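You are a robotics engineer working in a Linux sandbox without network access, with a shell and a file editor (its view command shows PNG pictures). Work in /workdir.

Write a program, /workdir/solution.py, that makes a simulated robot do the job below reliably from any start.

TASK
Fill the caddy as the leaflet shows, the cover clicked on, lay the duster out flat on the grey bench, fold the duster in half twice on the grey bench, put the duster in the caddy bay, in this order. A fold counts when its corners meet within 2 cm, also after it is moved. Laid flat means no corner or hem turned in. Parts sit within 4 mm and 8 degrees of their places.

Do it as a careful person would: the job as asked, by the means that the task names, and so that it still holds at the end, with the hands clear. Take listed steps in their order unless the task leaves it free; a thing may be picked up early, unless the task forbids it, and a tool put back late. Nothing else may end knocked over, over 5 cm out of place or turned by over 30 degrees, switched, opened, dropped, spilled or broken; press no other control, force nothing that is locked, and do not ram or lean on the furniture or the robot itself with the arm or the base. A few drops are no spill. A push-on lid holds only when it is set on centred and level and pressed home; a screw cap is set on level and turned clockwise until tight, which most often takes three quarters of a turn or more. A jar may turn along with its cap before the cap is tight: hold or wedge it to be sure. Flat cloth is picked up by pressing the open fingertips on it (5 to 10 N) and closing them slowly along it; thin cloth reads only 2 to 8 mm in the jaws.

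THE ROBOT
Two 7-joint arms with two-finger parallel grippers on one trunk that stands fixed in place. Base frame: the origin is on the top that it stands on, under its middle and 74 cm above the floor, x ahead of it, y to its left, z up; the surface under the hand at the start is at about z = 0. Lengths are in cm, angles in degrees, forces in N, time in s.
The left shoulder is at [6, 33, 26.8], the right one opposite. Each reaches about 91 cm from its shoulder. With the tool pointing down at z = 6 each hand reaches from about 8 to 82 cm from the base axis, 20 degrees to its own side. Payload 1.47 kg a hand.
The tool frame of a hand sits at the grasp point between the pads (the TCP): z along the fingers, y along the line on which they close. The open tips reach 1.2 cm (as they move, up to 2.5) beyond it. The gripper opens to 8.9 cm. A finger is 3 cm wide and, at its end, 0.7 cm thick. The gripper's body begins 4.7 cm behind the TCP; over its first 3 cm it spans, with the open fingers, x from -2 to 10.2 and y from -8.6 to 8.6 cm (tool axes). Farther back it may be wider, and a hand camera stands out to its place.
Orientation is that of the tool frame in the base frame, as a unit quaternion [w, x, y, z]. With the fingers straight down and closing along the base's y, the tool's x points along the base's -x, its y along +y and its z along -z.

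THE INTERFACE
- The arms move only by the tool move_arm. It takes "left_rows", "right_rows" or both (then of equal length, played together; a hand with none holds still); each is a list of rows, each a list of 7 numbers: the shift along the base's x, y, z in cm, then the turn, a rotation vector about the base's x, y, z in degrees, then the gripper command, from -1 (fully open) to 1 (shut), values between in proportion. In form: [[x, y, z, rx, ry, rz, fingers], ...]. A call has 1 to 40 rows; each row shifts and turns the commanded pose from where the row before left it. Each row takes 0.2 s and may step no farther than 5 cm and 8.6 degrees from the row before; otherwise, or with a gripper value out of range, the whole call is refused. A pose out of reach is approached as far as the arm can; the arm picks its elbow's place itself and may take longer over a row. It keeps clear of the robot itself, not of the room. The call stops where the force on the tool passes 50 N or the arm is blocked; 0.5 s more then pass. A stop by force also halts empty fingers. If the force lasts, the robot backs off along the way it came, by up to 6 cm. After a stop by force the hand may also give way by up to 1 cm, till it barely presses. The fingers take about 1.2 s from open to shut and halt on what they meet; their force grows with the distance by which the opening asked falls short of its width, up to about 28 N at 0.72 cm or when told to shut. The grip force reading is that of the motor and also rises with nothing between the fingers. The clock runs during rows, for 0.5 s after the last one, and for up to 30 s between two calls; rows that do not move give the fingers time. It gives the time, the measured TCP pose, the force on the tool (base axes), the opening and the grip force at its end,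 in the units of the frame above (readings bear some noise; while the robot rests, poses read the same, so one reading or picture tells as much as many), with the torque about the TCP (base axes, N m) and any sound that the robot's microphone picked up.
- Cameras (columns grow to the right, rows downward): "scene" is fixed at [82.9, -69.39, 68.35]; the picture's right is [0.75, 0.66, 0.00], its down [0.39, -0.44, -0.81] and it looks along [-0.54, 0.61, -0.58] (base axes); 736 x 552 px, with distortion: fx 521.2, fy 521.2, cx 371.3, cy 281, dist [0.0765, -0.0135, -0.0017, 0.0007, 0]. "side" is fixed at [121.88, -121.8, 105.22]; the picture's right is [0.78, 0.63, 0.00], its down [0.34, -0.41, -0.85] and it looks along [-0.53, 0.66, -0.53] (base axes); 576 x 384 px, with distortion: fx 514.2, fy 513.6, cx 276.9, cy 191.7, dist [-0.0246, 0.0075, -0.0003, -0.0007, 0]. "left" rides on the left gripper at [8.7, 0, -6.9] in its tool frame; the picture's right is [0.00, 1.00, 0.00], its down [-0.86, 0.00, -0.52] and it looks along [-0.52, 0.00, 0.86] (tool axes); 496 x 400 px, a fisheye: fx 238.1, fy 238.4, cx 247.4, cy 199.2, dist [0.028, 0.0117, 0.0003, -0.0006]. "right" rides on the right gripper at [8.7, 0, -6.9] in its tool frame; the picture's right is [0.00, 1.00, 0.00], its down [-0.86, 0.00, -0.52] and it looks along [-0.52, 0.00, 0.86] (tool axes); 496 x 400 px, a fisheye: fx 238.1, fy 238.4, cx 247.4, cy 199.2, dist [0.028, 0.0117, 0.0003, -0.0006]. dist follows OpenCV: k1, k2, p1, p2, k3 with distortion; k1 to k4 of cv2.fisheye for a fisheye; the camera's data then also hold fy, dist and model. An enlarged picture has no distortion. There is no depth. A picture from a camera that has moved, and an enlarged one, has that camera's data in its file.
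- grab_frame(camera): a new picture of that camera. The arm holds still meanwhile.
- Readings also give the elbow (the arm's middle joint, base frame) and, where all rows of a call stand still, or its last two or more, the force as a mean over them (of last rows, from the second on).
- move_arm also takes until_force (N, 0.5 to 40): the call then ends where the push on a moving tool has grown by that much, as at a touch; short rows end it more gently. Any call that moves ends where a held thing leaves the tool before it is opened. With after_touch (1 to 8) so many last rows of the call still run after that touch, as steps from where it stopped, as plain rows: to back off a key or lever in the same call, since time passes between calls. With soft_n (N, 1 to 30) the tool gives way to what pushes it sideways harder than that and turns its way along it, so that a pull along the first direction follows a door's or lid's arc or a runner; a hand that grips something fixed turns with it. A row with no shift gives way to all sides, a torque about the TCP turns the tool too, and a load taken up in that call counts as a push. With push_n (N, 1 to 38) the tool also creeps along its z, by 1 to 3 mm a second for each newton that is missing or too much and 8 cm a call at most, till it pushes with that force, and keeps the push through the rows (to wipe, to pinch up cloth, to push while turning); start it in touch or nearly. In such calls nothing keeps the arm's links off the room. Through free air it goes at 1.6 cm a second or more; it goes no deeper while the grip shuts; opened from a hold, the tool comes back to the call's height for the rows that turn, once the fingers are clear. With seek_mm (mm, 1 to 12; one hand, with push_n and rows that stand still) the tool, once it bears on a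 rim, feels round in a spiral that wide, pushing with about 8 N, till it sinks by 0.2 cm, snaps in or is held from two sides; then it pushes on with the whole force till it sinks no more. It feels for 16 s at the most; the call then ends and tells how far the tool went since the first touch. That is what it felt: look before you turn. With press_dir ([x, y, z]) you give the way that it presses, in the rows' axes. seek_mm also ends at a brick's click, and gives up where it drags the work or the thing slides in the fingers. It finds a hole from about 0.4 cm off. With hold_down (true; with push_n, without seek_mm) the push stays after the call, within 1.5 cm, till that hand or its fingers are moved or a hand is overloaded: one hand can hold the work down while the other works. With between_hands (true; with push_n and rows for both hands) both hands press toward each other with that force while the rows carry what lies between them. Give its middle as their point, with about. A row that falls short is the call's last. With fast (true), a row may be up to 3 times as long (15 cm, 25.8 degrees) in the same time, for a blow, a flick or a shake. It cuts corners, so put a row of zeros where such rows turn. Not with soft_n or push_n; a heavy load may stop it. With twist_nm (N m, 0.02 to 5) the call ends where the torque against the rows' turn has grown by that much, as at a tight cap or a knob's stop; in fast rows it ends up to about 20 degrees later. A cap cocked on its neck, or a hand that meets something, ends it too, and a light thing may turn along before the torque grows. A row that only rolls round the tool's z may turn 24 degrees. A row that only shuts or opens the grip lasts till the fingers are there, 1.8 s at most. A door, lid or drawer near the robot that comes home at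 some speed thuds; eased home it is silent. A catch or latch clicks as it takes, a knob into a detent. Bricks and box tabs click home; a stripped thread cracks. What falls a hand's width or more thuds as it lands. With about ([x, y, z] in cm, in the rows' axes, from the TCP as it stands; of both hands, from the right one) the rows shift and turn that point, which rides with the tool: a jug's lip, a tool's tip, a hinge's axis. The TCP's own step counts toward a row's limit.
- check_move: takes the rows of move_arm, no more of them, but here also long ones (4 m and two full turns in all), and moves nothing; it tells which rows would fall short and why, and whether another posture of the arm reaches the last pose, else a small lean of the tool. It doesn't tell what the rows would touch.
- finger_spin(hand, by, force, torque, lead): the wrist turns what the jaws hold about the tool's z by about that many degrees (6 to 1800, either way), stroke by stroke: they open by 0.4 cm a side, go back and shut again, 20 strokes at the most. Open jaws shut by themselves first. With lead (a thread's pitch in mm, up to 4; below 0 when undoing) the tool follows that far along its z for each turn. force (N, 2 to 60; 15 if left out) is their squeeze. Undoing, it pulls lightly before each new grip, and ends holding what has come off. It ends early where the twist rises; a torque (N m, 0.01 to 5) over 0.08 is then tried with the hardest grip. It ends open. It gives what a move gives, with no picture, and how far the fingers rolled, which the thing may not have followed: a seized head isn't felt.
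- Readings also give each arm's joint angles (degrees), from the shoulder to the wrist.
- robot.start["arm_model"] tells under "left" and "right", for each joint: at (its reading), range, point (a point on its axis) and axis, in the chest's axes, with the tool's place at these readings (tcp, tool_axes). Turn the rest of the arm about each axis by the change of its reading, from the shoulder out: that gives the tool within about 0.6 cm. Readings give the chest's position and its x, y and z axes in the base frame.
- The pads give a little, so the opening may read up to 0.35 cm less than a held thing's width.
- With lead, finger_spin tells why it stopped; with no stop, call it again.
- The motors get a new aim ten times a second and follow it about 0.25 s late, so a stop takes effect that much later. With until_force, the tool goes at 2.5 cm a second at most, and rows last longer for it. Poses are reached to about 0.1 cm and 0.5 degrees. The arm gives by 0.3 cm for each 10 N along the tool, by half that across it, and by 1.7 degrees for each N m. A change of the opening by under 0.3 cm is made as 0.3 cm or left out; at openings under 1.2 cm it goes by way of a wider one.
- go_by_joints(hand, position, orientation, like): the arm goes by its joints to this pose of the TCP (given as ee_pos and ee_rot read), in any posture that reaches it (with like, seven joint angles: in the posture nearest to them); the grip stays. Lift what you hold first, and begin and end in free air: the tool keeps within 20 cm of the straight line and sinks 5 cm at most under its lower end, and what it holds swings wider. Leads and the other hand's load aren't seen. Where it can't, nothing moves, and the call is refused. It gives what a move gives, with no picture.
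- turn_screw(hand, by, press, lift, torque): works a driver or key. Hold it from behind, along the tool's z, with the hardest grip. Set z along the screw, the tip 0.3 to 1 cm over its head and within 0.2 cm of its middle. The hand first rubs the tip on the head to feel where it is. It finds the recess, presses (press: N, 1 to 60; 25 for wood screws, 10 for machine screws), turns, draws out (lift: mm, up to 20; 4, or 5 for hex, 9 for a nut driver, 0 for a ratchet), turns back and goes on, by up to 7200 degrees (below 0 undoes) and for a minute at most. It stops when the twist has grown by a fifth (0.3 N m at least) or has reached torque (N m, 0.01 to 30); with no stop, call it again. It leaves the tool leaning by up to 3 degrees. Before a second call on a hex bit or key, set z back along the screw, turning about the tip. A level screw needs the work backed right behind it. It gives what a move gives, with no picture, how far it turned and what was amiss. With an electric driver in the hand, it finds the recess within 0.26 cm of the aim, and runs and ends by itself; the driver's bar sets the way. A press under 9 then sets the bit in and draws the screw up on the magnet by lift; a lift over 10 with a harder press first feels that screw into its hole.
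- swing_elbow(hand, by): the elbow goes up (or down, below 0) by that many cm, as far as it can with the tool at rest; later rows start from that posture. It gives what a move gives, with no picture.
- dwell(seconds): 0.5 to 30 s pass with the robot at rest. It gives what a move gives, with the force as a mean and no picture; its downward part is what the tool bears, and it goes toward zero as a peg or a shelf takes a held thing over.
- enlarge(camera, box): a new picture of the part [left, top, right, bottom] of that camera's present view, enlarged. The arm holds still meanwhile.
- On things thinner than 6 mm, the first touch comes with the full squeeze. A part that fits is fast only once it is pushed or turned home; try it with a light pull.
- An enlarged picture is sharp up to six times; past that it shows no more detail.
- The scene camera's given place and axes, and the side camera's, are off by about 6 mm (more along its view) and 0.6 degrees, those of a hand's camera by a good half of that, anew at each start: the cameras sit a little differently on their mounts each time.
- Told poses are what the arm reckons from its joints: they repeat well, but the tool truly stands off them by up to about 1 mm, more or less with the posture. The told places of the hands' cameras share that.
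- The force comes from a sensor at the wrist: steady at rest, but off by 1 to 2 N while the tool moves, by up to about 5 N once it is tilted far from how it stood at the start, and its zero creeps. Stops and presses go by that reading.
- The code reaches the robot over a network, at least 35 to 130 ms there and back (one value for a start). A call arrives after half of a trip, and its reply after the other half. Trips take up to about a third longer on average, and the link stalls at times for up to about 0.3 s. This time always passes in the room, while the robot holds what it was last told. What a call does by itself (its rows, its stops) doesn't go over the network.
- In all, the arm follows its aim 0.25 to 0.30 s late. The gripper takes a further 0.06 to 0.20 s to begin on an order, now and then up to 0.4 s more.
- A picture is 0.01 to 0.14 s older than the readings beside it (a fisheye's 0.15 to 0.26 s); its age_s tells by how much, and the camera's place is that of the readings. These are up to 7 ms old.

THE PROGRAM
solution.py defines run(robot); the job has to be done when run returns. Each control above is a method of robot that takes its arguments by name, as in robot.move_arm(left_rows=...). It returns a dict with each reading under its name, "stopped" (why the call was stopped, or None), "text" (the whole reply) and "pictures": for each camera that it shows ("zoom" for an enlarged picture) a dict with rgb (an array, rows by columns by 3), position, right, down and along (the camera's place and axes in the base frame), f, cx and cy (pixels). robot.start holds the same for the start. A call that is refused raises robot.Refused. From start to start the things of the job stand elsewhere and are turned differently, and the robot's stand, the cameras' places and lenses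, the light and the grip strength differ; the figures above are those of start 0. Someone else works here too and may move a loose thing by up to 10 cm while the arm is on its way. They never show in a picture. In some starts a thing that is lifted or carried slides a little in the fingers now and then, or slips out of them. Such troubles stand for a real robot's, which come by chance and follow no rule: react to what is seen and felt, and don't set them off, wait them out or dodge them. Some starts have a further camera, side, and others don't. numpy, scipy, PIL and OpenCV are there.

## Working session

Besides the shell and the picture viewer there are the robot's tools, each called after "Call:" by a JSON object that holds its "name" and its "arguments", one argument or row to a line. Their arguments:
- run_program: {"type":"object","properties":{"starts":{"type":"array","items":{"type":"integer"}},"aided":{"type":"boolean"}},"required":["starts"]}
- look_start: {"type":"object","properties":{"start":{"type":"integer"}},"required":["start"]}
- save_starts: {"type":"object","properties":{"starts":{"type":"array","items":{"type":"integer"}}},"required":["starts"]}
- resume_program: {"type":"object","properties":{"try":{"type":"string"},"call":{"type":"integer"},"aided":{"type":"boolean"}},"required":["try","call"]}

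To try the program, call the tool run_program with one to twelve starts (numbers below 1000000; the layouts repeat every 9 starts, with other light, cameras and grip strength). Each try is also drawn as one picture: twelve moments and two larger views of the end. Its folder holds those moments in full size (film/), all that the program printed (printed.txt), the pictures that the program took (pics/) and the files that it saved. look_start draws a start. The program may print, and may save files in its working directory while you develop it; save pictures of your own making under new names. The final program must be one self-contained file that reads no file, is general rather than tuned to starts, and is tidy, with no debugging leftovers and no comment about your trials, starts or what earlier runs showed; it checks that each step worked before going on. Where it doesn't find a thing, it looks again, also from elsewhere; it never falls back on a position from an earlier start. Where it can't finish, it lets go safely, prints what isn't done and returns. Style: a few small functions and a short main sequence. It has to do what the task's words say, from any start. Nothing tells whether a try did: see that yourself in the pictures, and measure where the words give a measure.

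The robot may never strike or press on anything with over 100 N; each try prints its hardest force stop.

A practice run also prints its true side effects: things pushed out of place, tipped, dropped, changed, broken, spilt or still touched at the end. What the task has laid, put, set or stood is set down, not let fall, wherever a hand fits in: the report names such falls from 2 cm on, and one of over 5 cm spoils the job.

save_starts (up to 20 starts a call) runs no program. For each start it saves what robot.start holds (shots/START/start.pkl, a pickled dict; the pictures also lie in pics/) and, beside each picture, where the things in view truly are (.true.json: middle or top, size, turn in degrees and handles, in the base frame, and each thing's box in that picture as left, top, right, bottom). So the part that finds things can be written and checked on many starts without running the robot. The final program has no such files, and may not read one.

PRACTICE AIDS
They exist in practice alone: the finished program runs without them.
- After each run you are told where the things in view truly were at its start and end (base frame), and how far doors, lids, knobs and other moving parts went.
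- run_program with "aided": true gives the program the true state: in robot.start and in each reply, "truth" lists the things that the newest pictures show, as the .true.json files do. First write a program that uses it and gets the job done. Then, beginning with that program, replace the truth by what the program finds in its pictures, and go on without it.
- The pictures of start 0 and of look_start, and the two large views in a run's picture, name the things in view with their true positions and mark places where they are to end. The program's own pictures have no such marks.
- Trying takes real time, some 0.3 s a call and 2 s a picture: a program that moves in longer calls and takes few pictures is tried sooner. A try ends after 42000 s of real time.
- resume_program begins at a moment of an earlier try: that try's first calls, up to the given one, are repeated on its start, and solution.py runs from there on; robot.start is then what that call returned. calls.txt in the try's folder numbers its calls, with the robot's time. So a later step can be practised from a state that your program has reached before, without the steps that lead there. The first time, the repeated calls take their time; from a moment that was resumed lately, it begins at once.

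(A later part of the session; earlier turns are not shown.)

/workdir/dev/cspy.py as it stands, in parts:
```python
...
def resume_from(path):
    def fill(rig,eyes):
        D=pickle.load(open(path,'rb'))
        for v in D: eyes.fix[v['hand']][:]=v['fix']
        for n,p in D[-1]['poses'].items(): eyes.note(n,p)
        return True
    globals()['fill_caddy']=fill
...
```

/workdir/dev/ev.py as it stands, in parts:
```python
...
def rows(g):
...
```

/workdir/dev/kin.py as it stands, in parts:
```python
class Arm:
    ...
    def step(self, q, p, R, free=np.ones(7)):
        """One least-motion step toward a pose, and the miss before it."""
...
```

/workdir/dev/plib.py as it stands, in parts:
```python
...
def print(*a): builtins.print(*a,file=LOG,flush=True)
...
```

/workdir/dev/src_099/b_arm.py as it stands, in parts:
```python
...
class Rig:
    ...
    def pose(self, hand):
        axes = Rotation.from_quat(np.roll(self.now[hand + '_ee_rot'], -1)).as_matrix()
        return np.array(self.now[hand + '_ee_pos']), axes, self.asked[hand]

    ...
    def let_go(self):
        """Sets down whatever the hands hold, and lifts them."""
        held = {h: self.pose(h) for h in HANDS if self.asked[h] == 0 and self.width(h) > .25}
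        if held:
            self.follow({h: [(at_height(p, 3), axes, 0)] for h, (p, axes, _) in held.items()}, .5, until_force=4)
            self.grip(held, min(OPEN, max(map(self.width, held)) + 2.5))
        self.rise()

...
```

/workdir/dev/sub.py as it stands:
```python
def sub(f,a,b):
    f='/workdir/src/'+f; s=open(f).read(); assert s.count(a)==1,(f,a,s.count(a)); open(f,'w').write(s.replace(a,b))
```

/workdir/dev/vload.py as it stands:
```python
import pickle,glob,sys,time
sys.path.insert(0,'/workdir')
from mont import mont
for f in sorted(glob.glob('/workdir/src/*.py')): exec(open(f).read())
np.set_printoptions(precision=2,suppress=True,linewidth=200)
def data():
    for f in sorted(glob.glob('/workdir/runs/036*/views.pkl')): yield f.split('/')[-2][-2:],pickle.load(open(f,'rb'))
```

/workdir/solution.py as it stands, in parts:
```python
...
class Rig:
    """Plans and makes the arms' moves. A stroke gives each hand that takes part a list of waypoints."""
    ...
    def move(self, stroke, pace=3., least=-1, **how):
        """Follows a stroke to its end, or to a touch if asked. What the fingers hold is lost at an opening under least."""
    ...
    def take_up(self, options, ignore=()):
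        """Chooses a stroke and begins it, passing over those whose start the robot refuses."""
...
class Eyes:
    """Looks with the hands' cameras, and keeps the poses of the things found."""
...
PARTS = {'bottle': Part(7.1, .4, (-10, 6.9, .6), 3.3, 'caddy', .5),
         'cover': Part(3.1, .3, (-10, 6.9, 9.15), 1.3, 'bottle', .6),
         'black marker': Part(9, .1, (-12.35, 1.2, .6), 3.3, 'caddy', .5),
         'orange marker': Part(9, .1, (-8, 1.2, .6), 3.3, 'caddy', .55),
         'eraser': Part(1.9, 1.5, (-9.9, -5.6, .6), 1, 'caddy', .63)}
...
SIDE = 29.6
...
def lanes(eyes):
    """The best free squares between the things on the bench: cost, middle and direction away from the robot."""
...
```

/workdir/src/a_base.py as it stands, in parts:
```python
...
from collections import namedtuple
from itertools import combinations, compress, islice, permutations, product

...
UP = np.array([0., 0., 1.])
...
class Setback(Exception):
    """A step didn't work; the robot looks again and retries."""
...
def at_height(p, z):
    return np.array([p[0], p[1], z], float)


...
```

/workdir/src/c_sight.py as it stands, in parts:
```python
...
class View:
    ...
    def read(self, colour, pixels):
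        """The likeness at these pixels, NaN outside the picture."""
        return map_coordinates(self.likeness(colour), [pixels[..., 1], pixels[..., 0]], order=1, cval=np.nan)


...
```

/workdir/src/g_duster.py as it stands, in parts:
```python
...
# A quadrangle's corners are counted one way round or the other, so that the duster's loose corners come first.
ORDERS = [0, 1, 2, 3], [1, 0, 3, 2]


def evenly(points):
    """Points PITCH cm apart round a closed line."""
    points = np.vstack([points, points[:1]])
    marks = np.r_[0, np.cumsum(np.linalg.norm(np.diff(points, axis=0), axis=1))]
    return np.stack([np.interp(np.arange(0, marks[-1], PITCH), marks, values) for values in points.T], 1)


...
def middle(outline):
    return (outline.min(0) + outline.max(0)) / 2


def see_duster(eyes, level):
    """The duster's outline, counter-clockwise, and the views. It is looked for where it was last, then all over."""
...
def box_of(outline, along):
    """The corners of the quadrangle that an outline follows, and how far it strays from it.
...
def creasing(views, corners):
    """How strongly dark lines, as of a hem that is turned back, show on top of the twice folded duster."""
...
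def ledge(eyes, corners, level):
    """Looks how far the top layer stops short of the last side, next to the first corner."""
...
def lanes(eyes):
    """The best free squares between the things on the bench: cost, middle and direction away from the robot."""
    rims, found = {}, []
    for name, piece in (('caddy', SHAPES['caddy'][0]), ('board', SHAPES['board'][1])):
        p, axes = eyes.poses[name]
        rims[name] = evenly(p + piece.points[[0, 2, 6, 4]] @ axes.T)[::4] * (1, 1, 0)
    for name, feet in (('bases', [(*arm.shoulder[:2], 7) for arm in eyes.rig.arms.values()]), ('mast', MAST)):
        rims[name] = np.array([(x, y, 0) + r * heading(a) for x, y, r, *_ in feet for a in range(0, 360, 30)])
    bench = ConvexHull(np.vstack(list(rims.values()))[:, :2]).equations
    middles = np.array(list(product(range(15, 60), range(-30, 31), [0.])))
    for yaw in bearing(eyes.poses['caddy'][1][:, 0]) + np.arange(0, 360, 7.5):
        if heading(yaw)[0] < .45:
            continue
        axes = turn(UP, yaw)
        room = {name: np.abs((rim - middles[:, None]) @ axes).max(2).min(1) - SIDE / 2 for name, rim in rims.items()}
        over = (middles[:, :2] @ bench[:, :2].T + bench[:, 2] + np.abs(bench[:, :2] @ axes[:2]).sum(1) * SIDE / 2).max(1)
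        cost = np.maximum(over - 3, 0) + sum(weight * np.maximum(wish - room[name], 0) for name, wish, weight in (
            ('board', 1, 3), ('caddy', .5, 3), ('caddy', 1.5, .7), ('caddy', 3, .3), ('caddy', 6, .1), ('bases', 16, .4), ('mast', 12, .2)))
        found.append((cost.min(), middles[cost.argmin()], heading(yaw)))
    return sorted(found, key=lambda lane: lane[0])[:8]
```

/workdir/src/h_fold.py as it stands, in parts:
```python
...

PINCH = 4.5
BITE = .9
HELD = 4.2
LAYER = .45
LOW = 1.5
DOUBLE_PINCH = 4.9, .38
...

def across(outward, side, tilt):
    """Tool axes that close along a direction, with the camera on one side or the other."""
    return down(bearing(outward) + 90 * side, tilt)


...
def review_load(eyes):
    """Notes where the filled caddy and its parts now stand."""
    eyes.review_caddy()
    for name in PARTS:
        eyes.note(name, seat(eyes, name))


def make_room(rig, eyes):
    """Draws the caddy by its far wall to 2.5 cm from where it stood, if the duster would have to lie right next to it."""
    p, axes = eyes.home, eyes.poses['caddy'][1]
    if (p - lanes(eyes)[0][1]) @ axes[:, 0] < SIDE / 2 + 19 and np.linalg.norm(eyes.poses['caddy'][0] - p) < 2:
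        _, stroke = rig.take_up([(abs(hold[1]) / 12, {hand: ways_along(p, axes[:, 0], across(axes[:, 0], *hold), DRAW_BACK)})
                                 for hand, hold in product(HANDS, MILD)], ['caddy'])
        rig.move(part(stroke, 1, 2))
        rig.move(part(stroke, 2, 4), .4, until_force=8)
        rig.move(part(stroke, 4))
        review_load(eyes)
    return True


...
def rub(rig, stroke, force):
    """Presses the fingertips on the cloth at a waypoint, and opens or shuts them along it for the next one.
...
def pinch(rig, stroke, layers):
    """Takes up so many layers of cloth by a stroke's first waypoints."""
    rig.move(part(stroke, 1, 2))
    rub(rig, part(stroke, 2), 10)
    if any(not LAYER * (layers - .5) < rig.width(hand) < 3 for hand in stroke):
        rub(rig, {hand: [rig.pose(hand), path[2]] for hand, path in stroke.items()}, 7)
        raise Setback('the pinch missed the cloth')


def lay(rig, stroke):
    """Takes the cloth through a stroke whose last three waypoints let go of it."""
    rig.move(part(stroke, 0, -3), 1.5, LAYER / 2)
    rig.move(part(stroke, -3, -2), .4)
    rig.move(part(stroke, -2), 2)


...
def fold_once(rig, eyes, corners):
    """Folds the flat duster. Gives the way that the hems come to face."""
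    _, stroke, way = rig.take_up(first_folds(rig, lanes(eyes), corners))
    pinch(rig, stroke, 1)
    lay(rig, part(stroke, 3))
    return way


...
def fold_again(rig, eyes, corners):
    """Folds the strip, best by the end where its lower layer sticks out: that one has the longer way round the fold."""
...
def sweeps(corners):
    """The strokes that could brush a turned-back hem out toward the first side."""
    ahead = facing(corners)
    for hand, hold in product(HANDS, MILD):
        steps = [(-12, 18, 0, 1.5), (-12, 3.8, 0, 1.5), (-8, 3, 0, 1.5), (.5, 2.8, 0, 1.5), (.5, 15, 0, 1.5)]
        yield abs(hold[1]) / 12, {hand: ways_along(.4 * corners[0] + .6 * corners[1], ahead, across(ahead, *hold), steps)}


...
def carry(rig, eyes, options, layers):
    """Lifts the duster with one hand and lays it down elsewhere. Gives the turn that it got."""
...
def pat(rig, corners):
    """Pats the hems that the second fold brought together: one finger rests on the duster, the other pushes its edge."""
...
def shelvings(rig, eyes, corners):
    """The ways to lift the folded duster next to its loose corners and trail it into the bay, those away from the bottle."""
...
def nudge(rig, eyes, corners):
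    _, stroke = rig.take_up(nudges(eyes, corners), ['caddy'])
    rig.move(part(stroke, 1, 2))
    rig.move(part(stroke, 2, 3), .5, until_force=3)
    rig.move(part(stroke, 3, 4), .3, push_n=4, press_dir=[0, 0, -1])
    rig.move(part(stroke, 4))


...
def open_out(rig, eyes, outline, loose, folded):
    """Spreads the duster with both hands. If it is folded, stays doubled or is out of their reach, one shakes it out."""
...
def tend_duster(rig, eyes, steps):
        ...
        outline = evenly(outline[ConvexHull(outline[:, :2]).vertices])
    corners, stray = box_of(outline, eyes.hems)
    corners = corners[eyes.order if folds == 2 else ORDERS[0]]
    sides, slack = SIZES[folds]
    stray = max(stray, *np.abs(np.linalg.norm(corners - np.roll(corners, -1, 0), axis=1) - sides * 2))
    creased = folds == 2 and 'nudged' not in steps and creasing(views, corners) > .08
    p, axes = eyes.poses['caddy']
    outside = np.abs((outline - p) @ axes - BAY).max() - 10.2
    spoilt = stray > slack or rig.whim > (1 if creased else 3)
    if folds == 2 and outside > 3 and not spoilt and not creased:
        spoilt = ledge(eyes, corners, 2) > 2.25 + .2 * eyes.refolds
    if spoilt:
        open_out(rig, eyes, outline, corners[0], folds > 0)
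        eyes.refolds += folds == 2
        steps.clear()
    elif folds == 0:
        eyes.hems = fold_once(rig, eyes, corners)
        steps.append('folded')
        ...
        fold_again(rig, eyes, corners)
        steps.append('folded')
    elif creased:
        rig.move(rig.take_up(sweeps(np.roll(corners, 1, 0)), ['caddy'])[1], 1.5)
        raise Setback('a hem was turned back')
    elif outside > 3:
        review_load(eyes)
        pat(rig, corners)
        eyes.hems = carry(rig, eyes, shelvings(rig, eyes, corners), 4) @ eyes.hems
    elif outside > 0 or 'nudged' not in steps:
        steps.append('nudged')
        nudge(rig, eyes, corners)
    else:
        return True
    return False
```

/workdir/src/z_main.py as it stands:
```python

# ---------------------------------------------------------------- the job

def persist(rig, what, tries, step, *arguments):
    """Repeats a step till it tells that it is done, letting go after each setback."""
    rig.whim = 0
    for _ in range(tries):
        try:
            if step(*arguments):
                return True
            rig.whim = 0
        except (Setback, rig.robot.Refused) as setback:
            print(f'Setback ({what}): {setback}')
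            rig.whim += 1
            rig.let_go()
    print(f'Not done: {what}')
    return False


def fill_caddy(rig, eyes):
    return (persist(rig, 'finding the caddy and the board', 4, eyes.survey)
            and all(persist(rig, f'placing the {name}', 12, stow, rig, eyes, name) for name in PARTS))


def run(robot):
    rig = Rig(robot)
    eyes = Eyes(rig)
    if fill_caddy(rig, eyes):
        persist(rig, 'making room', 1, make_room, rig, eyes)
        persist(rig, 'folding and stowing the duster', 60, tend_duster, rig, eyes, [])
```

```bash
cd /workdir && python3 - <<'E'
exec(open('dev/sub.py').read())
sub('h_fold.py',"LAYER = .45\n","THINNEST = {1: .22, 2: .68, 4: 1.73}\n")
sub('h_fold.py',"not LAYER * (layers - .5) <","not THINNEST[layers] <")
f='/workdir/src/h_fold.py'; s=open(f).read().replace('LAYER / 2','THINNEST[1]'); open(f,'w').write(s)
E
grep -n LAYER src/*; cat > dev/s23.py <<'E'

# ---- resume after a stack pinch that is judged too thin
_R='/workdir/runs/114_start268/'
resume_from(_R+'views.pkl')
def make_room(rig,eyes):
    E=pickle.load(open(_R+'events.pkl','rb'))
    j=max(i for i,e in enumerate(E) if e['kind']=='pinch' and e['layers']==4)
    eyes.hems=[e['r'] for e in E[:j] if e['kind']=='lay' and len(e['stroke'])==2][-1]; eyes.order=[e['order'] for e in E[:j] if 'order' in e][-1]
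    eyes.duster=middle([e for e in E[:j] if e['kind']=='see'][-1]['outline'])
    rig.asked['left']=0
    rub(rig, {hand: [rig.pose(hand), path[2]] for hand, path in E[j]['stroke'].items()}, 7); rig.let_go()
    return True
_td=tend_duster; _F=[1]
def tend_duster(rig,eyes,steps):
    if _F: _F.pop(); steps+=['folded']*2; rig.whim=1
    return _td(rig,eyes,steps)
E
./build.sh dev/spy.py dev/cspy.py dev/s23.py
```

```text
(no output)
```

Call:
{"name": "resume_program", "arguments": {
  "try": "114_start268",
  "call": 409,
  "aided": true
}}

```text
start 268: the program ran to its end; ended at 1223 s after 120 calls; force stops 0; side effects: none; picture: runs/115_start268/film.png
truly, at the start (base frame, cm): pump bottle middle [32.2, -34.4, 6.6], turned 109.0 degrees; slim black marker middle [28.4, -23.0, 6.9], turned 109.0 degrees; slim orange marker middle [30.2, -28.2, 6.9], turned 109.0 degrees; red eraser middle [38.8, -22.7, 2.5], turned 109.0 degrees; pump cover middle [42.0, -32.2, 2.6], turned 109.0 degrees; duster middle [27.4, 2.8, 2.0], its own corners [[36.1, 7.5, 0.3], [35.7, -2.5, 0.4], [17.6, -3.1, 0.3], [26.1, 14.9, 0.6]], 29% lying open; grey bench top [12.6, -2.0, 0.0], turned -90.0 degrees; caddy bay top [37.6, 39.0, 0.6], turned 90.0 degrees; small parts board middle [35.4, -28.1, 1.9], turned 109.0 degrees; cleaning caddy middle [37.6, 35.0, 2.0], turned 90.0 degrees
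truly, at the end (base frame, cm): pump bottle middle [31.3, 25.0, 6.3], turned 119.0 degrees; slim black marker middle [36.8, 22.8, 6.2], turned 102.0 degrees; slim orange marker middle [36.9, 27.1, 6.2], turned 122.0 degrees; red eraser middle [43.7, 24.9, 2.2], turned 0.0 degrees; pump cover middle [31.3, 25.0, 10.8], turned 112.0 degrees; duster middle [36.2, 41.9, 2.2], its own corners [[29.9, 48.0, 2.4], [31.0, 48.3, 1.8], [34.8, 48.4, 1.3], [31.0, 48.5, 0.9]], 24% lying open; grey bench top [12.6, -2.0, 0.0], turned -90.0 degrees; caddy bay top [38.2, 39.1, 0.6], turned 90.0 degrees; cleaning caddy middle [38.1, 35.1, 2.0], turned 90.0 degrees; board eraser middle [68.0, 64.6, 25.9], turned 0.0 degrees
Setback (folding and stowing the duster): the pinch missed the cloth
```

```bash
cd /workdir && grep -v chose runs/115_start268/log.txt | cut -c1-200; cat dev/f1v.py
```

```text
[950 #3]   move_arm {'until_force': 3} l [43.02  9.9   3.87] F[-2.5 -0.7 10.1] w1.67 
[952 #4]   move_arm {'push_n': 7, 'press_dir': [0, 0, -1]} l [39.99 10.32  2.51] F[ 0.7 -0.3  5.9] w8.81 
[985 #17] SEE open 0.25 top 4.4 [[37.1,14.2,3.3],[36.2,15.3,1.2],[38.5,15.3,0.8],[36.1,14.2,0.3]] d [1.  1.1 1.4 1.8 2.3 2.6]
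[985 #17] BOX [[36.2,15.8],[36.2,0.4],[50.8,1.9],[49.8,16.3]] stray 1.1
[985 #17] CREASE 0.019
[995 #21] LEDGE 2.00 true [-0.    1.11  1.1   0.  ]
[1010 #28] fit 2 ['caddy'] [-0.05  0.03  0.  ] 0.57
[1025 #35] DID pat
[1032 #39]   move_arm {'until_force': 3} l [40.85  9.72  2.84] F[-0.1 -1.   3.3] w8.67 stopped in row 10 (left hand): the force on the tool changed
[1035 #40]   move_arm {'push_n': 10, 'press_dir': [0, 0, -1]} l [44.95  9.55  3.73] F[-1.6 -2.2  9.3] w1.67 
[1042 #41]   move_arm {'until_force': 3} l [44.95  9.55  3.73] F[-1.7 -2.2  9.3] w1.67 
[1043 #42]   move_arm {'push_n': 7, 'press_dir': [0, 0, -1]} l [41.94  9.72  2.52] F[ 0.7 -0.8  5.9] w8.81 
[1049 #42] PRINT Setback (folding and stowing the duster): the pinch missed the cloth
[1074 #54] SEE open 0.24 top 4.9 [[38.4,13.5,3.1],[37.7,14.6,1.1],[40.0,15.0,0.8],[37.5,14.2,0.3]] d [0.4 1.1 1.3 2.2 2.3 2.6]
[1074 #54] BOX [[38.0,15.1],[38.5,0.1],[52.7,2.3],[50.9,16.5]] stray 0.7
[1074 #54] CREASE 0.020
[1086 #58] LEDGE 2.13 true [0.73 1.44 1.12 0.  ]
[1109 #68] fit 2 ['caddy'] [-0.03  0.14 -0.  ] 0.57
[1132 #76] DID pat
[1144 #83]   move_arm {'until_force': 3} l [42.78  9.29  2.88] F[ 0.  -0.7  3.4] w8.7 stopped in row 9 (left hand): the force on the tool changed 
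[1146 #84]   move_arm {'push_n': 10, 'press_dir': [0, 0, -1]} l [46.85  9.38  3.82] F[-2.5 -1.   9.8] w2.11 
[1172 #95]   move_arm {'until_force': 3} l [31.89 39.57  4.74] F[0.3 0.1 3.8] w2.07 stopped in row 3 (left hand): the force on the tool changed 
[1173 #96]   move_arm {'push_n': 7, 'press_dir': [0, 0, -1]} l [34.74 39.6   3.17] F[-0.5 -0.5  4.2] w8.81 
[1184 #99] DID carry
[1196 #107] SEE open 0.24 top 5.1 [[31.1,43.2,2.3],[31.5,44.7,1.6],[33.4,45.4,1.2],[30.7,44.4,0.9]] d [0.9 1.3 1.6 2.  2.9 3.2]
[1196 #107] BOX [[30.9,44.8],[32.0,29.5],[45.9,33.0],[43.7,47.1]] stray 0.9
[1196 #107] CREASE 0.042
[1205 #111]   move_arm {'until_force': 3} l [37.82 41.3   3.62] F[ 0.3 -0.5  4.1] w8.77 stopped in row 9 (left hand): the force on the tool changed 
[1207 #112]   move_arm {'push_n': 4, 'press_dir': [0, 0, -1]} l [36.47 45.04  3.65] F[ 1.  -3.2  3.3] w8.77 
[1213 #113] DID nudge
[1223 #120] SEE open 0.24 top 4.7 [[29.9,48.0,2.4],[31.0,48.3,1.8],[34.8,48.4,1.3],[31.0,48.5,0.9]] d [0.2 1.1 1.2 3.8 3.8 4.9]
[1223 #120] BOX [[30.3,48.7],[28.8,34.4],[43.0,34.4],[43.6,48.0]] stray 0.9
[1223 #120] END real 609
# python3 dev/f1v.py GLOBS KIND [cols w] : rectified views after each F1 (KIND 1), F2 (2) or carry (4)
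exec(open('/workdir/dev/vload.py').read())
ims=[]; K=int(sys.argv[2])
for d in sum((sorted(glob.glob('/workdir/runs/'+g)) for g in sys.argv[1].split(',')),[]):
  D=pickle.load(open(d+'/views.pkl','rb')); E=pickle.load(open(d+'/events.pkl','rb'))
  for j,e in enumerate(E):
    if e['kind']!='lay' or [x for x in E[:j] if x['kind']=='pinch'][-1]['layers']!=K or (K==1 and len(e['stroke'])==1): continue
    i=next((i for i,v in enumerate(D) if 'outline' in v and v['n']>e['n']),None)
    if i is None: continue
    v=min(D[i-2:i+1],key=lambda v:v['pic']['along'][2]) if len(sys.argv)<6 else D[i-int(sys.argv[5])]
    V=View(v['pic'],v['hand'],v['fix']); o=D[i]['outline']; c=middle(o); u=[x['r'] for x in E[:j+1] if x['kind']=='lay' and len(x['stroke'])==2][-1] if K<4 else heading(180); w=np.cross(u,UP); H,W=(10,18) if K==1 else (11,11)
    G=c+.8*UP+np.arange(-H,H,.07)[:,None,None]*u-np.arange(-W,W,.07)[None,:,None]*w; P=V.project(G).astype(np.float32)
    im=np.clip(cv2.remap(V.rgb,P[...,0],P[...,1],cv2.INTER_CUBIC)[...,::-1]*(135/np.median(V.rgb)),0,255).astype(np.uint8).copy()
    px=lambda q:(int((W-(q-c)@w)/.07),int((H+(q-c)@u)/.07))
    for t in D[i]['truth'] or []:
        if t['name']=='duster':
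            for k,q in enumerate(t['own_corners']): cv2.circle(im,px(np.array(q)),3,(0,0,255),-1); cv2.putText(im,'%d:%.1f'%(k,q[2]),px(np.array(q)),0,.45,(200,0,0),1)
    cv2.putText(im,d[-3:]+' '+str(*e['par'].values())+' %.0f'%bearing(u),(5,15),0,.5,(0,255,0)); ims.append(im)
mont(ims,cols=min(len(ims),int(sys.argv[3]) if len(sys.argv)>3 else 3),w=int(sys.argv[4]) if len(sys.argv)>4 else 460)
```

```bash
cd /workdir && python3 dev/ev4.py '100_*' | sed -E 's/  CA.*//g; s/ 3D [0-9.]+//g'; cat dev/ev4.py; for d in runs/100_* runs/114_*; do echo $d $(grep -h -B12 "DID fold_again" $d/log.txt | grep -E "LEDGE|chose" | sed -E 's/.*LEDGE ([0-9.]+).*/\1/; s/.*chose ([0-9.]+) (\S+).*/\1 \2/'); done
```

```text
247 B 0.5,0.4 F1  0.7,-0.2  0.4,-0.2  F2m  0.4, 0.3|  0.1, 1.6| -0.3,-0.1| MAX 1.7 z0.3,0.8,1.1,2.0 w1.0
248 A 0.4,0.4 F1  0.6, 0.5  1.3, 0.4  F2n  0.7, 0.5|  0.4, 1.2| -0.2,-0.5| MAX 1.8 z0.3,0.9,1.3,2.3 w0.9
249 A 0.5,0.5 F1  0.5, 0.4  0.8, 0.2  F2n  0.5, 0.4| -0.0, 0.9| -0.4,-0.8| MAX 1.7 z0.3,0.9,1.2,2.2 w0.9
250 A 0.5,0.4 F1  0.6, 0.6  1.1, 0.6  F2n  0.6, 0.6| -0.2, 1.7| -0.8, 0.2| MAX 1.7 z0.3,0.8,1.1,2.3 w1.0
251 B 0.5,0.4 F1  0.7,-0.5  0.8,-0.5  F2m  0.9, 0.5|  0.5, 1.4|  0.1,-0.1| MAX 1.6 z0.3,0.9,1.5,2.1 w1.1
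252 A 0.5,0.5 F1  0.6, 0.3  0.9, 0.3  F2n  0.6, 0.2| -0.4, 1.9| -0.9, 0.3| MAX 2.0 z0.3,0.9,0.7,2.3 w0.9
253 A 0.5,0.5 F1  0.2, 0.4  0.9, 0.3  F2n  0.2, 0.3| -0.1, 0.6| -0.4,-0.9| MAX 1.5 z0.3,0.8,1.4,2.4 w1.1
254 A 0.4,0.4 F1  0.9, 0.0  0.9, 0.0  F2n  0.8, 0.2|  0.5, 1.1|  0.0,-0.9| MAX 2.1 z0.3,0.8,1.1,2.7 w1.0
255 B 0.4,0.4 F1  0.6,-0.1  0.7, 0.0  F2m  0.7,-0.0|  0.8,-0.0|  0.8,-1.6| MAX 1.8 z0.3,0.9,2.2,2.3 w0.9
262 A 0.5,0.4 F1  0.2, 0.3  0.5, 0.3  F2n  0.2, 0.3| -0.2, 0.9| -0.3,-1.0| MAX 1.9 z0.3,0.9,1.3,2.4 w0.9
263 B 0.4,0.4 F1  0.7,-0.1  1.1, 0.1  F2m  1.1,-0.2|  0.6, 0.8|  0.3,-0.9| MAX 1.8 z0.3,0.7,1.3,2.0 w1.1
264 B 0.4,0.5 F1  0.6,-0.3  0.6, 0.0  F2m  0.6,-0.0|  0.0, 1.4| -0.3,-0.1| MAX 1.6 z0.3,0.7,0.9,2.2 w1.0
# layer offsets (u: from spine 1, v: from spine 2) relative to the bottom corner, after fold 1, fold 2 and the carry
import sys,glob,pickle,numpy as np
for d in sorted(sum((glob.glob('runs/'+g) for g in sys.argv[1:]),[])):
    try: E=pickle.load(open(d+'/events.pkl','rb'))
    except Exception: continue
    order=None
    for i,e in enumerate(E):
        if e['kind']!='lay': continue
        p=[x for x in E[:i] if x['kind']=='pinch'][-1]; see=next((x for x in E[i:] if x['kind']=='see'),None)
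        if not see or not see['truth']: continue
        T=see['truth']; c=np.array(T['own_corners']); mx=np.linalg.norm(c[:,None,:2]-c[:,:2],axis=2).max()
        show=lambda:' '.join('%4.1f,%4.1f|'%((c[k]-c[order[0]])@u,(c[k]-c[order[0]])@v) for k in order[1:])+' MAX %.1f 3D %.1f z%s w%.1f'%(mx,np.linalg.norm(c-np.roll(c,1,0),axis=1).max(),','.join('%.1f'%z for z in c[order,2]),*p['w'].values())
        if len(e['stroke'])==2:
            u=e['r']; v=np.cross(u,[0,0,1.]); o=np.argsort(-c@v); c0=np.array(p['truth']['own_corners']); on=np.cross(p['pose']['left'][0]-p['pose']['right'][0],[0,0,1.]); on*=np.sign(np.cross(e['stroke']['left'][-1][0]-e['stroke']['right'][-1][0],[0,0,1.])@-u); R,L=(x[np.argsort(-c0[x]@on)] for x in (o[:2],o[2:])); order=[*R,*L[::-1]]
            print('\n'+d[14:],*e['par'].values(),'AB'[R[1]%2],'%.1f,%.1f'%tuple(p['w'].values()),'F1 %4.1f,%4.1f %4.1f,%4.1f'%tuple((c[k[1]]-c[k[0]])@w for k in (R,L) for w in (u,v)),end='')
        elif order and p['layers']==2:
            if e.get('order',[0])[0]: order=order[::-1]; v=-v
            print('  F2'+'nm'[e.get('order',[0])[0]],*e['par'].values(),show(),end='')
        elif order and p['layers']==4:
            a0=np.cross(next(iter(p['stroke'].values()))[0][1][:,1],[0,0,1.]); a1=e['r']@a0; an=np.arctan2(a1[1],a1[0])-np.arctan2(a0[1],a0[0])
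            Rz=np.array([[np.cos(an),-np.sin(an),0],[np.sin(an),np.cos(an),0],[0,0,1]]); u,v=Rz@u,Rz@v
            print('  CA',*e['par'].values(),show(),'o%.2f'%T['lies_open'],end='')
print()
runs/100_start247 0.96 ['left'] 2.72 ['left', 0.47 0.06 1.14 ['right']
runs/100_start248 0.00 ['right'] 5.09 ['left', 0.17 0.51 4.42 ['left']
runs/100_start249 0.96 ['right'] 5.06 ['left', 0.18 0.49 4.54 ['left']
runs/100_start250 0.96 ['left'] 4.92 ['left', 0.19 0.70 4.29 ['left']
runs/100_start251 0.00 ['right'] 5.89 ['left', 0.66 0.11 2.24 ['left']
runs/100_start252 0.00 ['left'] 3.87 ['left', 0.19 0.54 3.86 ['left']
runs/100_start253 0.00 ['left'] 3.38 ['left', 0.18 0.45 4.59 ['left']
runs/100_start254 0.00 ['left'] 4.68 ['left', 0.30 0.38 6.03 ['right']
runs/100_start255 0.48 ['left'] 2.71 ['left', 0.35 0.28 6.00 ['left']
runs/100_start262 2.46 ['right'] 2.76 ['left', 0.17 0.44 4.45 ['left']
runs/100_start263 2.46 ['left'] 2.68 ['left', 0.35 0.13 3.06 ['left']
runs/100_start264 0.00 ['left'] 2.76 ['left', 0.57 0.15 3.53 ['left']
runs/114_start265 0.96 ['right'] 2.88 ['left', 0.14 0.57 3.23 ['left']
runs/114_start266 1.50 ['left'] 5.05 ['left', 0.14 0.54 3.75 ['left'] 1.50 ['left'] 3.56 ['left', 0.15 0.52 3.53 ['left']
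runs/114_start267 0.00 ['left'] 4.79 ['left', 0.37 0.19 3.71 ['right']
runs/114_start268 2.46 ['left'] 4.76 ['left', 0.15 0.58 3.46 ['left']
runs/114_start269 0.00 ['left'] 5.55 ['left', 0.14 0.82 2.90 ['left']
runs/114_start270 0.00 ['left'] 3.59 ['left', 0.14 0.46 3.21 ['left']
runs/114_start271 0.48 ['right'] 3.37 ['left', 0.21 0.65 5.18 ['left']
runs/114_start272 0.96 ['right'] 3.58 ['left', 0.21 0.18 3.52 ['left']
runs/114_start273 0.96 ['right'] 5.70 ['left', 0.14 0.55 3.79 ['left']
runs/114_start274 0.00 ['left'] 2.87 ['left', 0.15 0.51 3.39 ['left']
runs/114_start275 0.00 ['right'] 3.04 ['left', 0.42 0.18 3.69 ['right']
runs/114_start276 0.00 ['left'] 3.10 ['left', 0.17 0.33 3.93 ['left']
```

```bash
cd /workdir; ls shots; python3 - <<'E'
import json,glob
for s in range(9):
    N=set()
    for f in glob.glob('shots/%d/pics/*.true.json'%s):
        J=json.load(open(f)); J=J if isinstance(J,list) else J.get('things',J)
        N|={t['name'] for t in J}
    print(s,sorted(N))
E
```

```text
0
1
10
11
12
13
14
15
16
17
2
3
4
5
6
7
8
9
0 ['caddy bay', 'cleaning caddy', 'duster', 'grey bench', 'pump bottle', 'pump cover', 'red eraser', 'slim black marker', 'slim orange marker', 'small parts board']
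1 ['caddy bay', 'cleaning caddy', 'duster', 'grey bench', 'pump bottle', 'pump cover', 'red eraser', 'slim black marker', 'slim orange marker', 'small parts board']
2 ['caddy bay', 'cleaning caddy', 'duster', 'grey bench', 'pump bottle', 'pump cover', 'red eraser', 'slim black marker', 'slim orange marker', 'small parts board']
3 ['caddy bay', 'cleaning caddy', 'duster', 'grey bench', 'pump bottle', 'pump cover', 'red eraser', 'slim black marker', 'slim orange marker', 'small parts board']
4 ['caddy bay', 'cleaning caddy', 'duster', 'grey bench', 'pump bottle', 'pump cover', 'red eraser', 'slim black marker', 'slim orange marker', 'small parts board']
5 ['caddy bay', 'cleaning caddy', 'duster', 'grey bench', 'pump bottle', 'pump cover', 'red eraser', 'slim black marker', 'slim orange marker', 'small parts board']
6 ['caddy bay', 'cleaning caddy', 'duster', 'grey bench', 'pump bottle', 'pump cover', 'red eraser', 'slim black marker', 'slim orange marker', 'small parts board']
7 ['caddy bay', 'cleaning caddy', 'duster', 'grey bench', 'pump bottle', 'pump cover', 'red eraser', 'slim black marker', 'slim orange marker', 'small parts board']
8 ['caddy bay', 'cleaning caddy', 'duster', 'grey bench', 'pump bottle', 'pump cover', 'red eraser', 'slim black marker', 'slim orange marker', 'small parts board']
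```

View /workdir/runs/114_start274/film.png

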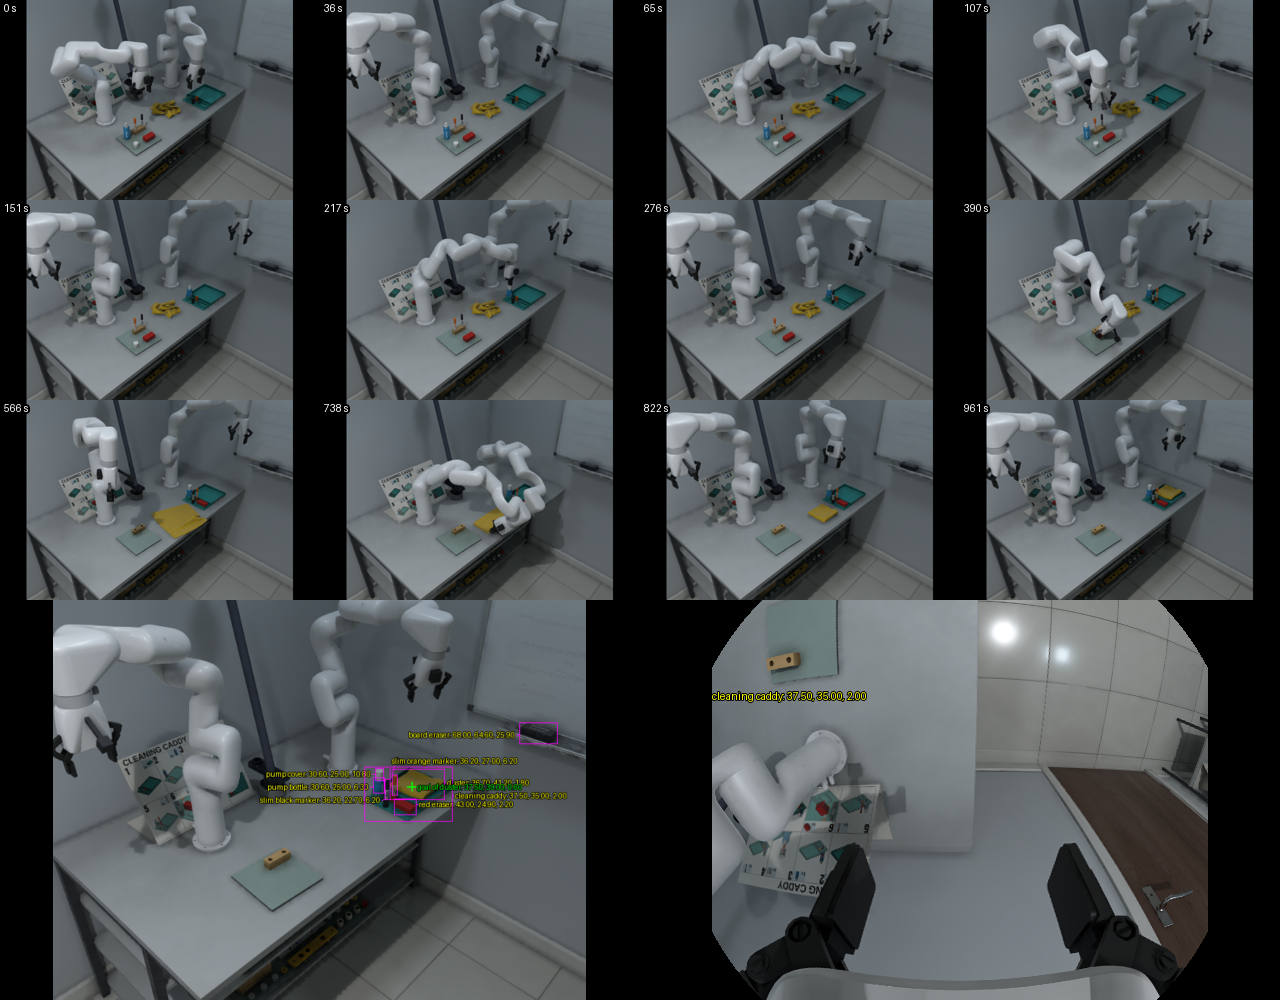

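```bash
cd /workdir && python3 - <<'E'
exec(open('dev/sub.py').read())
sub('h_fold.py',"    spoilt = stray > slack or rig.whim > (1 if creased else 3)\n","    spoilt = stray > slack or rig.whim > (1 if creased else 3) or 'in hand' in steps\n")
sub('h_fold.py',"""        eyes.hems = carry(rig, eyes, shelvings(rig, eyes, corners), 4) @ eyes.hems
""","""        steps.append('in hand')
        eyes.hems = carry(rig, eyes, shelvings(rig, eyes, corners), 4) @ eyes.hems
        steps.remove('in hand')
""")
sub('h_fold.py',"""    if (p - lanes(eyes)[0][1]) @ axes[:, 0] < SIDE / 2 + 19 and np.linalg.norm(eyes.poses['caddy'][0] - p) < 2:
""","""    cramped = (p - lanes(eyes)[0][1]) @ axes[:, 0] < SIDE / 2 + 19
    if cramped and rig.whim == 0 and np.linalg.norm(eyes.poses['caddy'][0] - p) < 2:
""")
open('src/z_main.py','w').write('''

# ---------------------------------------------------------------- the job

def persist(rig, what, tries, step, *arguments):
    """Repeats a step till it tells that it is done, letting go after each setback."""
    rig.whim = 0
    for _ in range(tries):
        try:
            if step(*arguments):
                return True
            rig.whim = 0
        except (Setback, rig.robot.Refused) as setback:
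            print(f'Setback ({what}): {setback}')
            rig.whim += 1
            rig.let_go()
    return False


def run(robot):
    rig = Rig(robot)
    eyes = Eyes(rig)
    stages = [('finding the caddy and the board', 4, eyes.survey),
              *[(f'placing the {name}', 12, stow, rig, eyes, name) for name in PARTS],
              ('making room', 2, make_room, rig, eyes),
              ('folding and stowing the duster', 60, tend_duster, rig, eyes, [])]
    while stages and persist(rig, *stages[0]):
        del stages[0]
    if stages:
        print('Not done:', '; '.join(what for what, *_ in stages))
''')
E
./build.sh; python3 -m pyflakes solution.py 2>&1 | head; awk 'length>130' solution.py | wc -l; tail -50 src/h_fold.py
```

```text
python3.13: No module named pyflakes
5
        if not doubled and all(cost > 3 * doubt + 4 for cost, *_ in options):
            options += [(cost + 3 * doubt, *rest) for cost, *rest in spreads(rig, squares, tips)]
    if options:
        spread(rig, eyes, options)
    else:
        areas.clear()
        carry(rig, eyes, hauls(rig, eyes, outline, loose), 1)


def tend_duster(rig, eyes, steps):
    """Looks at the duster and takes it one step further; steps lists those made since it lay flat."""
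    folds = steps.count('folded')
    outline, views = see_duster(eyes, 1.8 if folds == 2 else .3)
    if folds == 2:
        outline = evenly(outline[ConvexHull(outline[:, :2]).vertices])
    corners, stray = box_of(outline, eyes.hems)
    corners = corners[eyes.order if folds == 2 else ORDERS[0]]
    sides, slack = SIZES[folds]
    stray = max(stray, *np.abs(np.linalg.norm(corners - np.roll(corners, -1, 0), axis=1) - sides * 2))
    creased = folds == 2 and 'nudged' not in steps and creasing(views, corners) > .08
    p, axes = eyes.poses['caddy']
    outside = np.abs((outline - p) @ axes - BAY).max() - 10.2
    spoilt = stray > slack or rig.whim > (1 if creased else 3) or 'in hand' in steps
    if folds == 2 and outside > 3 and not spoilt and not creased:
        spoilt = ledge(eyes, corners, 2) > 2.25 + .2 * eyes.refolds
    if spoilt:
        open_out(rig, eyes, outline, corners[0], folds > 0)
        eyes.refolds += folds == 2
        steps.clear()
    elif folds == 0:
        eyes.hems = fold_once(rig, eyes, corners)
        steps.append('folded')
    elif folds == 1:
        fold_again(rig, eyes, corners)
        steps.append('folded')
    elif creased:
        rig.move(rig.take_up(sweeps(np.roll(corners, 1, 0)), ['caddy'])[1], 1.5)
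        raise Setback('a hem was turned back')
    elif outside > 3:
        review_load(eyes)
        pat(rig, corners)
        steps.append('in hand')
        eyes.hems = carry(rig, eyes, shelvings(rig, eyes, corners), 4) @ eyes.hems
        steps.remove('in hand')
    elif outside > 0 or 'nudged' not in steps:
        steps.append('nudged')
        nudge(rig, eyes, corners)
    else:
        return True
    return False
```

```bash
cd /workdir && awk 'length>128 {print length": "$0}' solution.py; python3 - <<'E'
import ast,re
s=open('solution.py').read(); t=ast.parse(s)
names=set()
for n in ast.walk(t):
    if isinstance(n,(ast.FunctionDef,ast.ClassDef)): names.add(n.name)
    if isinstance(n,(ast.Import,ast.ImportFrom)): names|={a.asname or a.name for a in n.names}
for n in t.body:
    if isinstance(n,ast.Assign): names|={x.id for x in n.targets}
print([n for n in names if len(re.findall(r'\b%s\b'%n,s))<2])
for f in ast.walk(t):
    if isinstance(f,ast.FunctionDef):
        st={x.id for x in ast.walk(f) if isinstance(x,ast.Name) and isinstance(x.ctx,ast.Store)}|{a.arg for a in f.args.args}
        ld={x.id for x in ast.walk(f) if isinstance(x,ast.Name) and isinstance(x.ctx,ast.Load)}
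        u=st-ld-{'_','self'}
        if u: print(f.name,u)
        if f.end_lineno-f.lineno>27: print('long',f.name,f.end_lineno-f.lineno)
E
```

```text
131:             change = np.linalg.solve((rows.T * trust) @ rows + np.diag(slack ** -2.), (rows.T * trust) @ gaps - moved / slack ** 2)
131:         feet = np.array([lifted, high, at_height(goal[0] + goal[1] @ tcp, high[2])]) - (pose[1] @ tcp if upright else hanging * UP)
140:             ('board', 1, 3), ('caddy', .5, 3), ('caddy', 1.5, .7), ('caddy', 3, .3), ('caddy', 6, .1), ('bases', 16, .4), ('mast', 12, .2)))
134: TRAIL = [(-2, 36, 0, 0), (-8, 32, 0, 0), (3, 17, 0, 0), (15, 2, 0, 0), (15, -.3, 0, 0), (17, 1.5, 0, 4), (17, 4, 0, 4), (18, 4, 0, 4),
131:     """The ways to lift the top layer alone, best by a loose corner, so that the duster falls open, and trail it over the bench."""
['combinations']
long fit 29
long tend_duster 40
```

```bash
cd /workdir && cp -r src dev/src_114 && python3 - <<'E'
exec(open('dev/sub.py').read())
sub('a_base.py',"import combinations, compress","import compress")
sub('c_sight.py',"""            change = np.linalg.solve((rows.T * trust) @ rows + np.diag(slack ** -2.), (rows.T * trust) @ gaps - moved / slack ** 2)
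""","""            change = np.linalg.solve((rows.T * trust) @ rows + np.diag(slack ** -2.),
                                     (rows.T * trust) @ gaps - moved / slack ** 2)
""")
sub('f_parts.py',"""        feet = np.array([lifted, high, at_height(goal[0] + goal[1] @ tcp, high[2])]) - (pose[1] @ tcp if upright else hanging * UP)
""","""        feet = np.array([lifted, high, at_height(goal[0] + goal[1] @ tcp, high[2])])
        feet -= pose[1] @ tcp if upright else hanging * UP
""")
sub('g_duster.py',"""        cost = np.maximum(over - 3, 0) + sum(weight * np.maximum(wish - room[name], 0) for name, wish, weight in (
            ('board', 1, 3), ('caddy', .5, 3), ('caddy', 1.5, .7), ('caddy', 3, .3), ('caddy', 6, .1), ('bases', 16, .4), ('mast', 12, .2)))
""","""        cost = np.maximum(over - 3, 0) + sum(weight * np.maximum(wish - room[name], 0) for name, wish, weight in BERTHS)
""")
sub('g_duster.py',"""ORDERS = [0, 1, 2, 3], [1, 0, 3, 2]
""","""ORDERS = [0, 1, 2, 3], [1, 0, 3, 2]
# The distances that the flat duster should keep from things, and the cost of each cm less.
BERTHS = [('board', 1, 3), ('caddy', .5, 3), ('caddy', 1.5, .7), ('caddy', 3, .3), ('caddy', 6, .1),
          ('bases', 16, .4), ('mast', 12, .2)]
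""")
f='/workdir/src/h_fold.py'; s=open(f).read()
a=s.index('PINCH = 4.5'); b=s.index('\n\ndef across')
s=s[:a]+'''# A pinch's opening and how far inside the hem its outer finger lands, for one, two and four layers.
PINCH, BITE = 4.5, .9
DOUBLE_PINCH = 4.9, .38
STACK_PINCH = 8.7, .2
# The least that a pinch of so many layers reads.
THINNEST = {1: .22, 2: .68, 4: 1.73}
# How far from the hem a single layer is held, how far short a fold is let go, and how far from its corner the stack is held.
HELD, SHORT, INSET = 4.2, 4.8, 6
BAY = np.array([4, 0, .6])
# The duster's sides after no, one and two folds, and how far its outline may stray from them.
SIZES = [((SIDE, SIDE), 1), ((30, 14.7), 2), ((14.8, 14.8), 2.3)]
# Ways for the fingertips, as ways_along takes them.
OVER_RIM = [(-14, 29, 0, 0), (-14, 11, 0, 0), (-8, 7, 0, 0), (-3.5, 5, 0, 0), (6.9, 4.4, 0, 0), (6.3, 2, 0, 0),
            (6.3, .8, 0, 0), (3.3, 1.5, 0, 8.7), (3.2, 2.8, -15, 8.7), (1.2, 2.8, -15, 8.7), (1.2, 15, 0, 8.7)]
DRAW_BACK = [(10, 20, 0, 0), (10, 4, 0, 0), (10, 1.5, 0, 0), (14.7, 1.5, 0, 0), (13.3, 2.5, 0, 0), (12.5, 18, 0, 0)]
PAT = [(-3.2, 18, 0, 8.7), (-3.2, 4, 7, 8.7), (-3.2, .9, 7, 8.7), (-4.7, .9, 7, 5.7), (-3.2, 1.2, 7, 8.7), (-3.2, 5, 7, 8.7)]
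TRAIL = [(-2, 36, 0, 0), (-8, 32, 0, 0), (3, 17, 0, 0), (15, 2, 0, 0), (15, -.3, 0, 0),
         (17, 1.5, 0, 4), (17, 4, 0, 4), (18, 4, 0, 4), (18, 15, 0, 4)]
# A hold is the side that the camera is on and the wrist's tilt.
HOLDS = list(product((1, -1), (0, -12, 12, -24, 24)))
MILD = [hold for hold in HOLDS if abs(hold[1]) < 20]
# The wrist's lean while trailing and while setting down, by whether the way leads away from the robot.
ROLLS = {True: [(15, 0), (40, 0)], False: [(15, 0), (30, -15)]}
'''+s[b:]
a=s.index('def tend_duster')
s=s[:a]+'''def measure(eyes, folds):
    """Looks at the duster. Gives its outline, its corners, whether it has the shape due after so many folds, and the views."""
    outline, views = see_duster(eyes, 1.8 if folds == 2 else .3)
    if folds == 2:
        outline = evenly(outline[ConvexHull(outline[:, :2]).vertices])
    corners, stray = box_of(outline, eyes.hems)
    corners = corners[eyes.order if folds == 2 else ORDERS[0]]
    sides, slack = SIZES[folds]
    lengths = np.linalg.norm(corners - np.roll(corners, -1, 0), axis=1)
    return outline, corners, max(stray, *np.abs(lengths - sides * 2)) <= slack, views


def shelve(rig, eyes, corners, steps):
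    """Takes the folded duster to the bay. If that fails half way, its folds no longer count."""
    review_load(eyes)
    pat(rig, corners)
    steps.append('in hand')
    eyes.hems = carry(rig, eyes, shelvings(rig, eyes, corners), 4) @ eyes.hems
    steps.remove('in hand')


def tend_duster(rig, eyes, steps):
    """Looks at the duster and takes it one step further; steps lists those made since it lay flat."""
    folds = steps.count('folded')
    outline, corners, shapely, views = measure(eyes, folds)
    creased = folds == 2 and 'nudged' not in steps and creasing(views, corners) > .08
    p, axes = eyes.poses['caddy']
    outside = np.abs((outline - p) @ axes - BAY).max() - 10.2
    spoilt = not shapely or 'in hand' in steps or rig.whim > (1 if creased else 3)
    if folds == 2 and outside > 3 and not spoilt and not creased:
        spoilt = ledge(eyes, corners, 2) > 2.25 + .2 * eyes.refolds
    if spoilt:
        open_out(rig, eyes, outline, corners[0], folds > 0)
        eyes.refolds += folds == 2
        steps.clear()
    elif folds == 0:
        eyes.hems = fold_once(rig, eyes, corners)
        steps.append('folded')
    elif folds == 1:
        fold_again(rig, eyes, corners)
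        steps.append('folded')
    elif creased:
        rig.move(rig.take_up(sweeps(np.roll(corners, 1, 0)), ['caddy'])[1], 1.5)
        raise Setback('a hem was turned back')
    elif outside > 3:
        shelve(rig, eyes, corners, steps)
    elif outside > 0 or 'nudged' not in steps:
        steps.append('nudged')
        nudge(rig, eyes, corners)
    else:
        return True
    return False
'''
open(f,'w').write(s)
E
./build.sh; python3 -c "import solution"; diff <(cat dev/src_114/*.py) solution.py | grep -c '^[<>]'; timeout 500 python3 dev/fz.py '216,' ; cp solution.py dev/solution_116.py
```

```text
71
0 slide 0 lane 1.47 [36.  0.] -1 room 6.1 mid 20.1 l c0.0 r3.2
    F1 4.7 hems -174 F2 1.0 left 1.2 pat True carry left 0.4 hems 90 loose [8. 8.] nudge 2.3
    F1 4.7 hems -174 F2 1.0 right 2.9 pat True carry left 1.6 hems 180 loose [-7. -7.] nudge 2.8
0 slide 3 lane 1.34 [35.  1.] 6 room 6.3 mid 22.1 l c0.0 r3.9
    F1 4.4 hems -174 F2 1.0 left 2.9 pat True carry left 0.4 hems 90 loose [8. 8.] nudge 2.9
    F1 4.4 hems -174 F2 0.0 right 3.6 pat True carry left 1.7 hems 180 loose [-7. -7.] nudge 2.8
```

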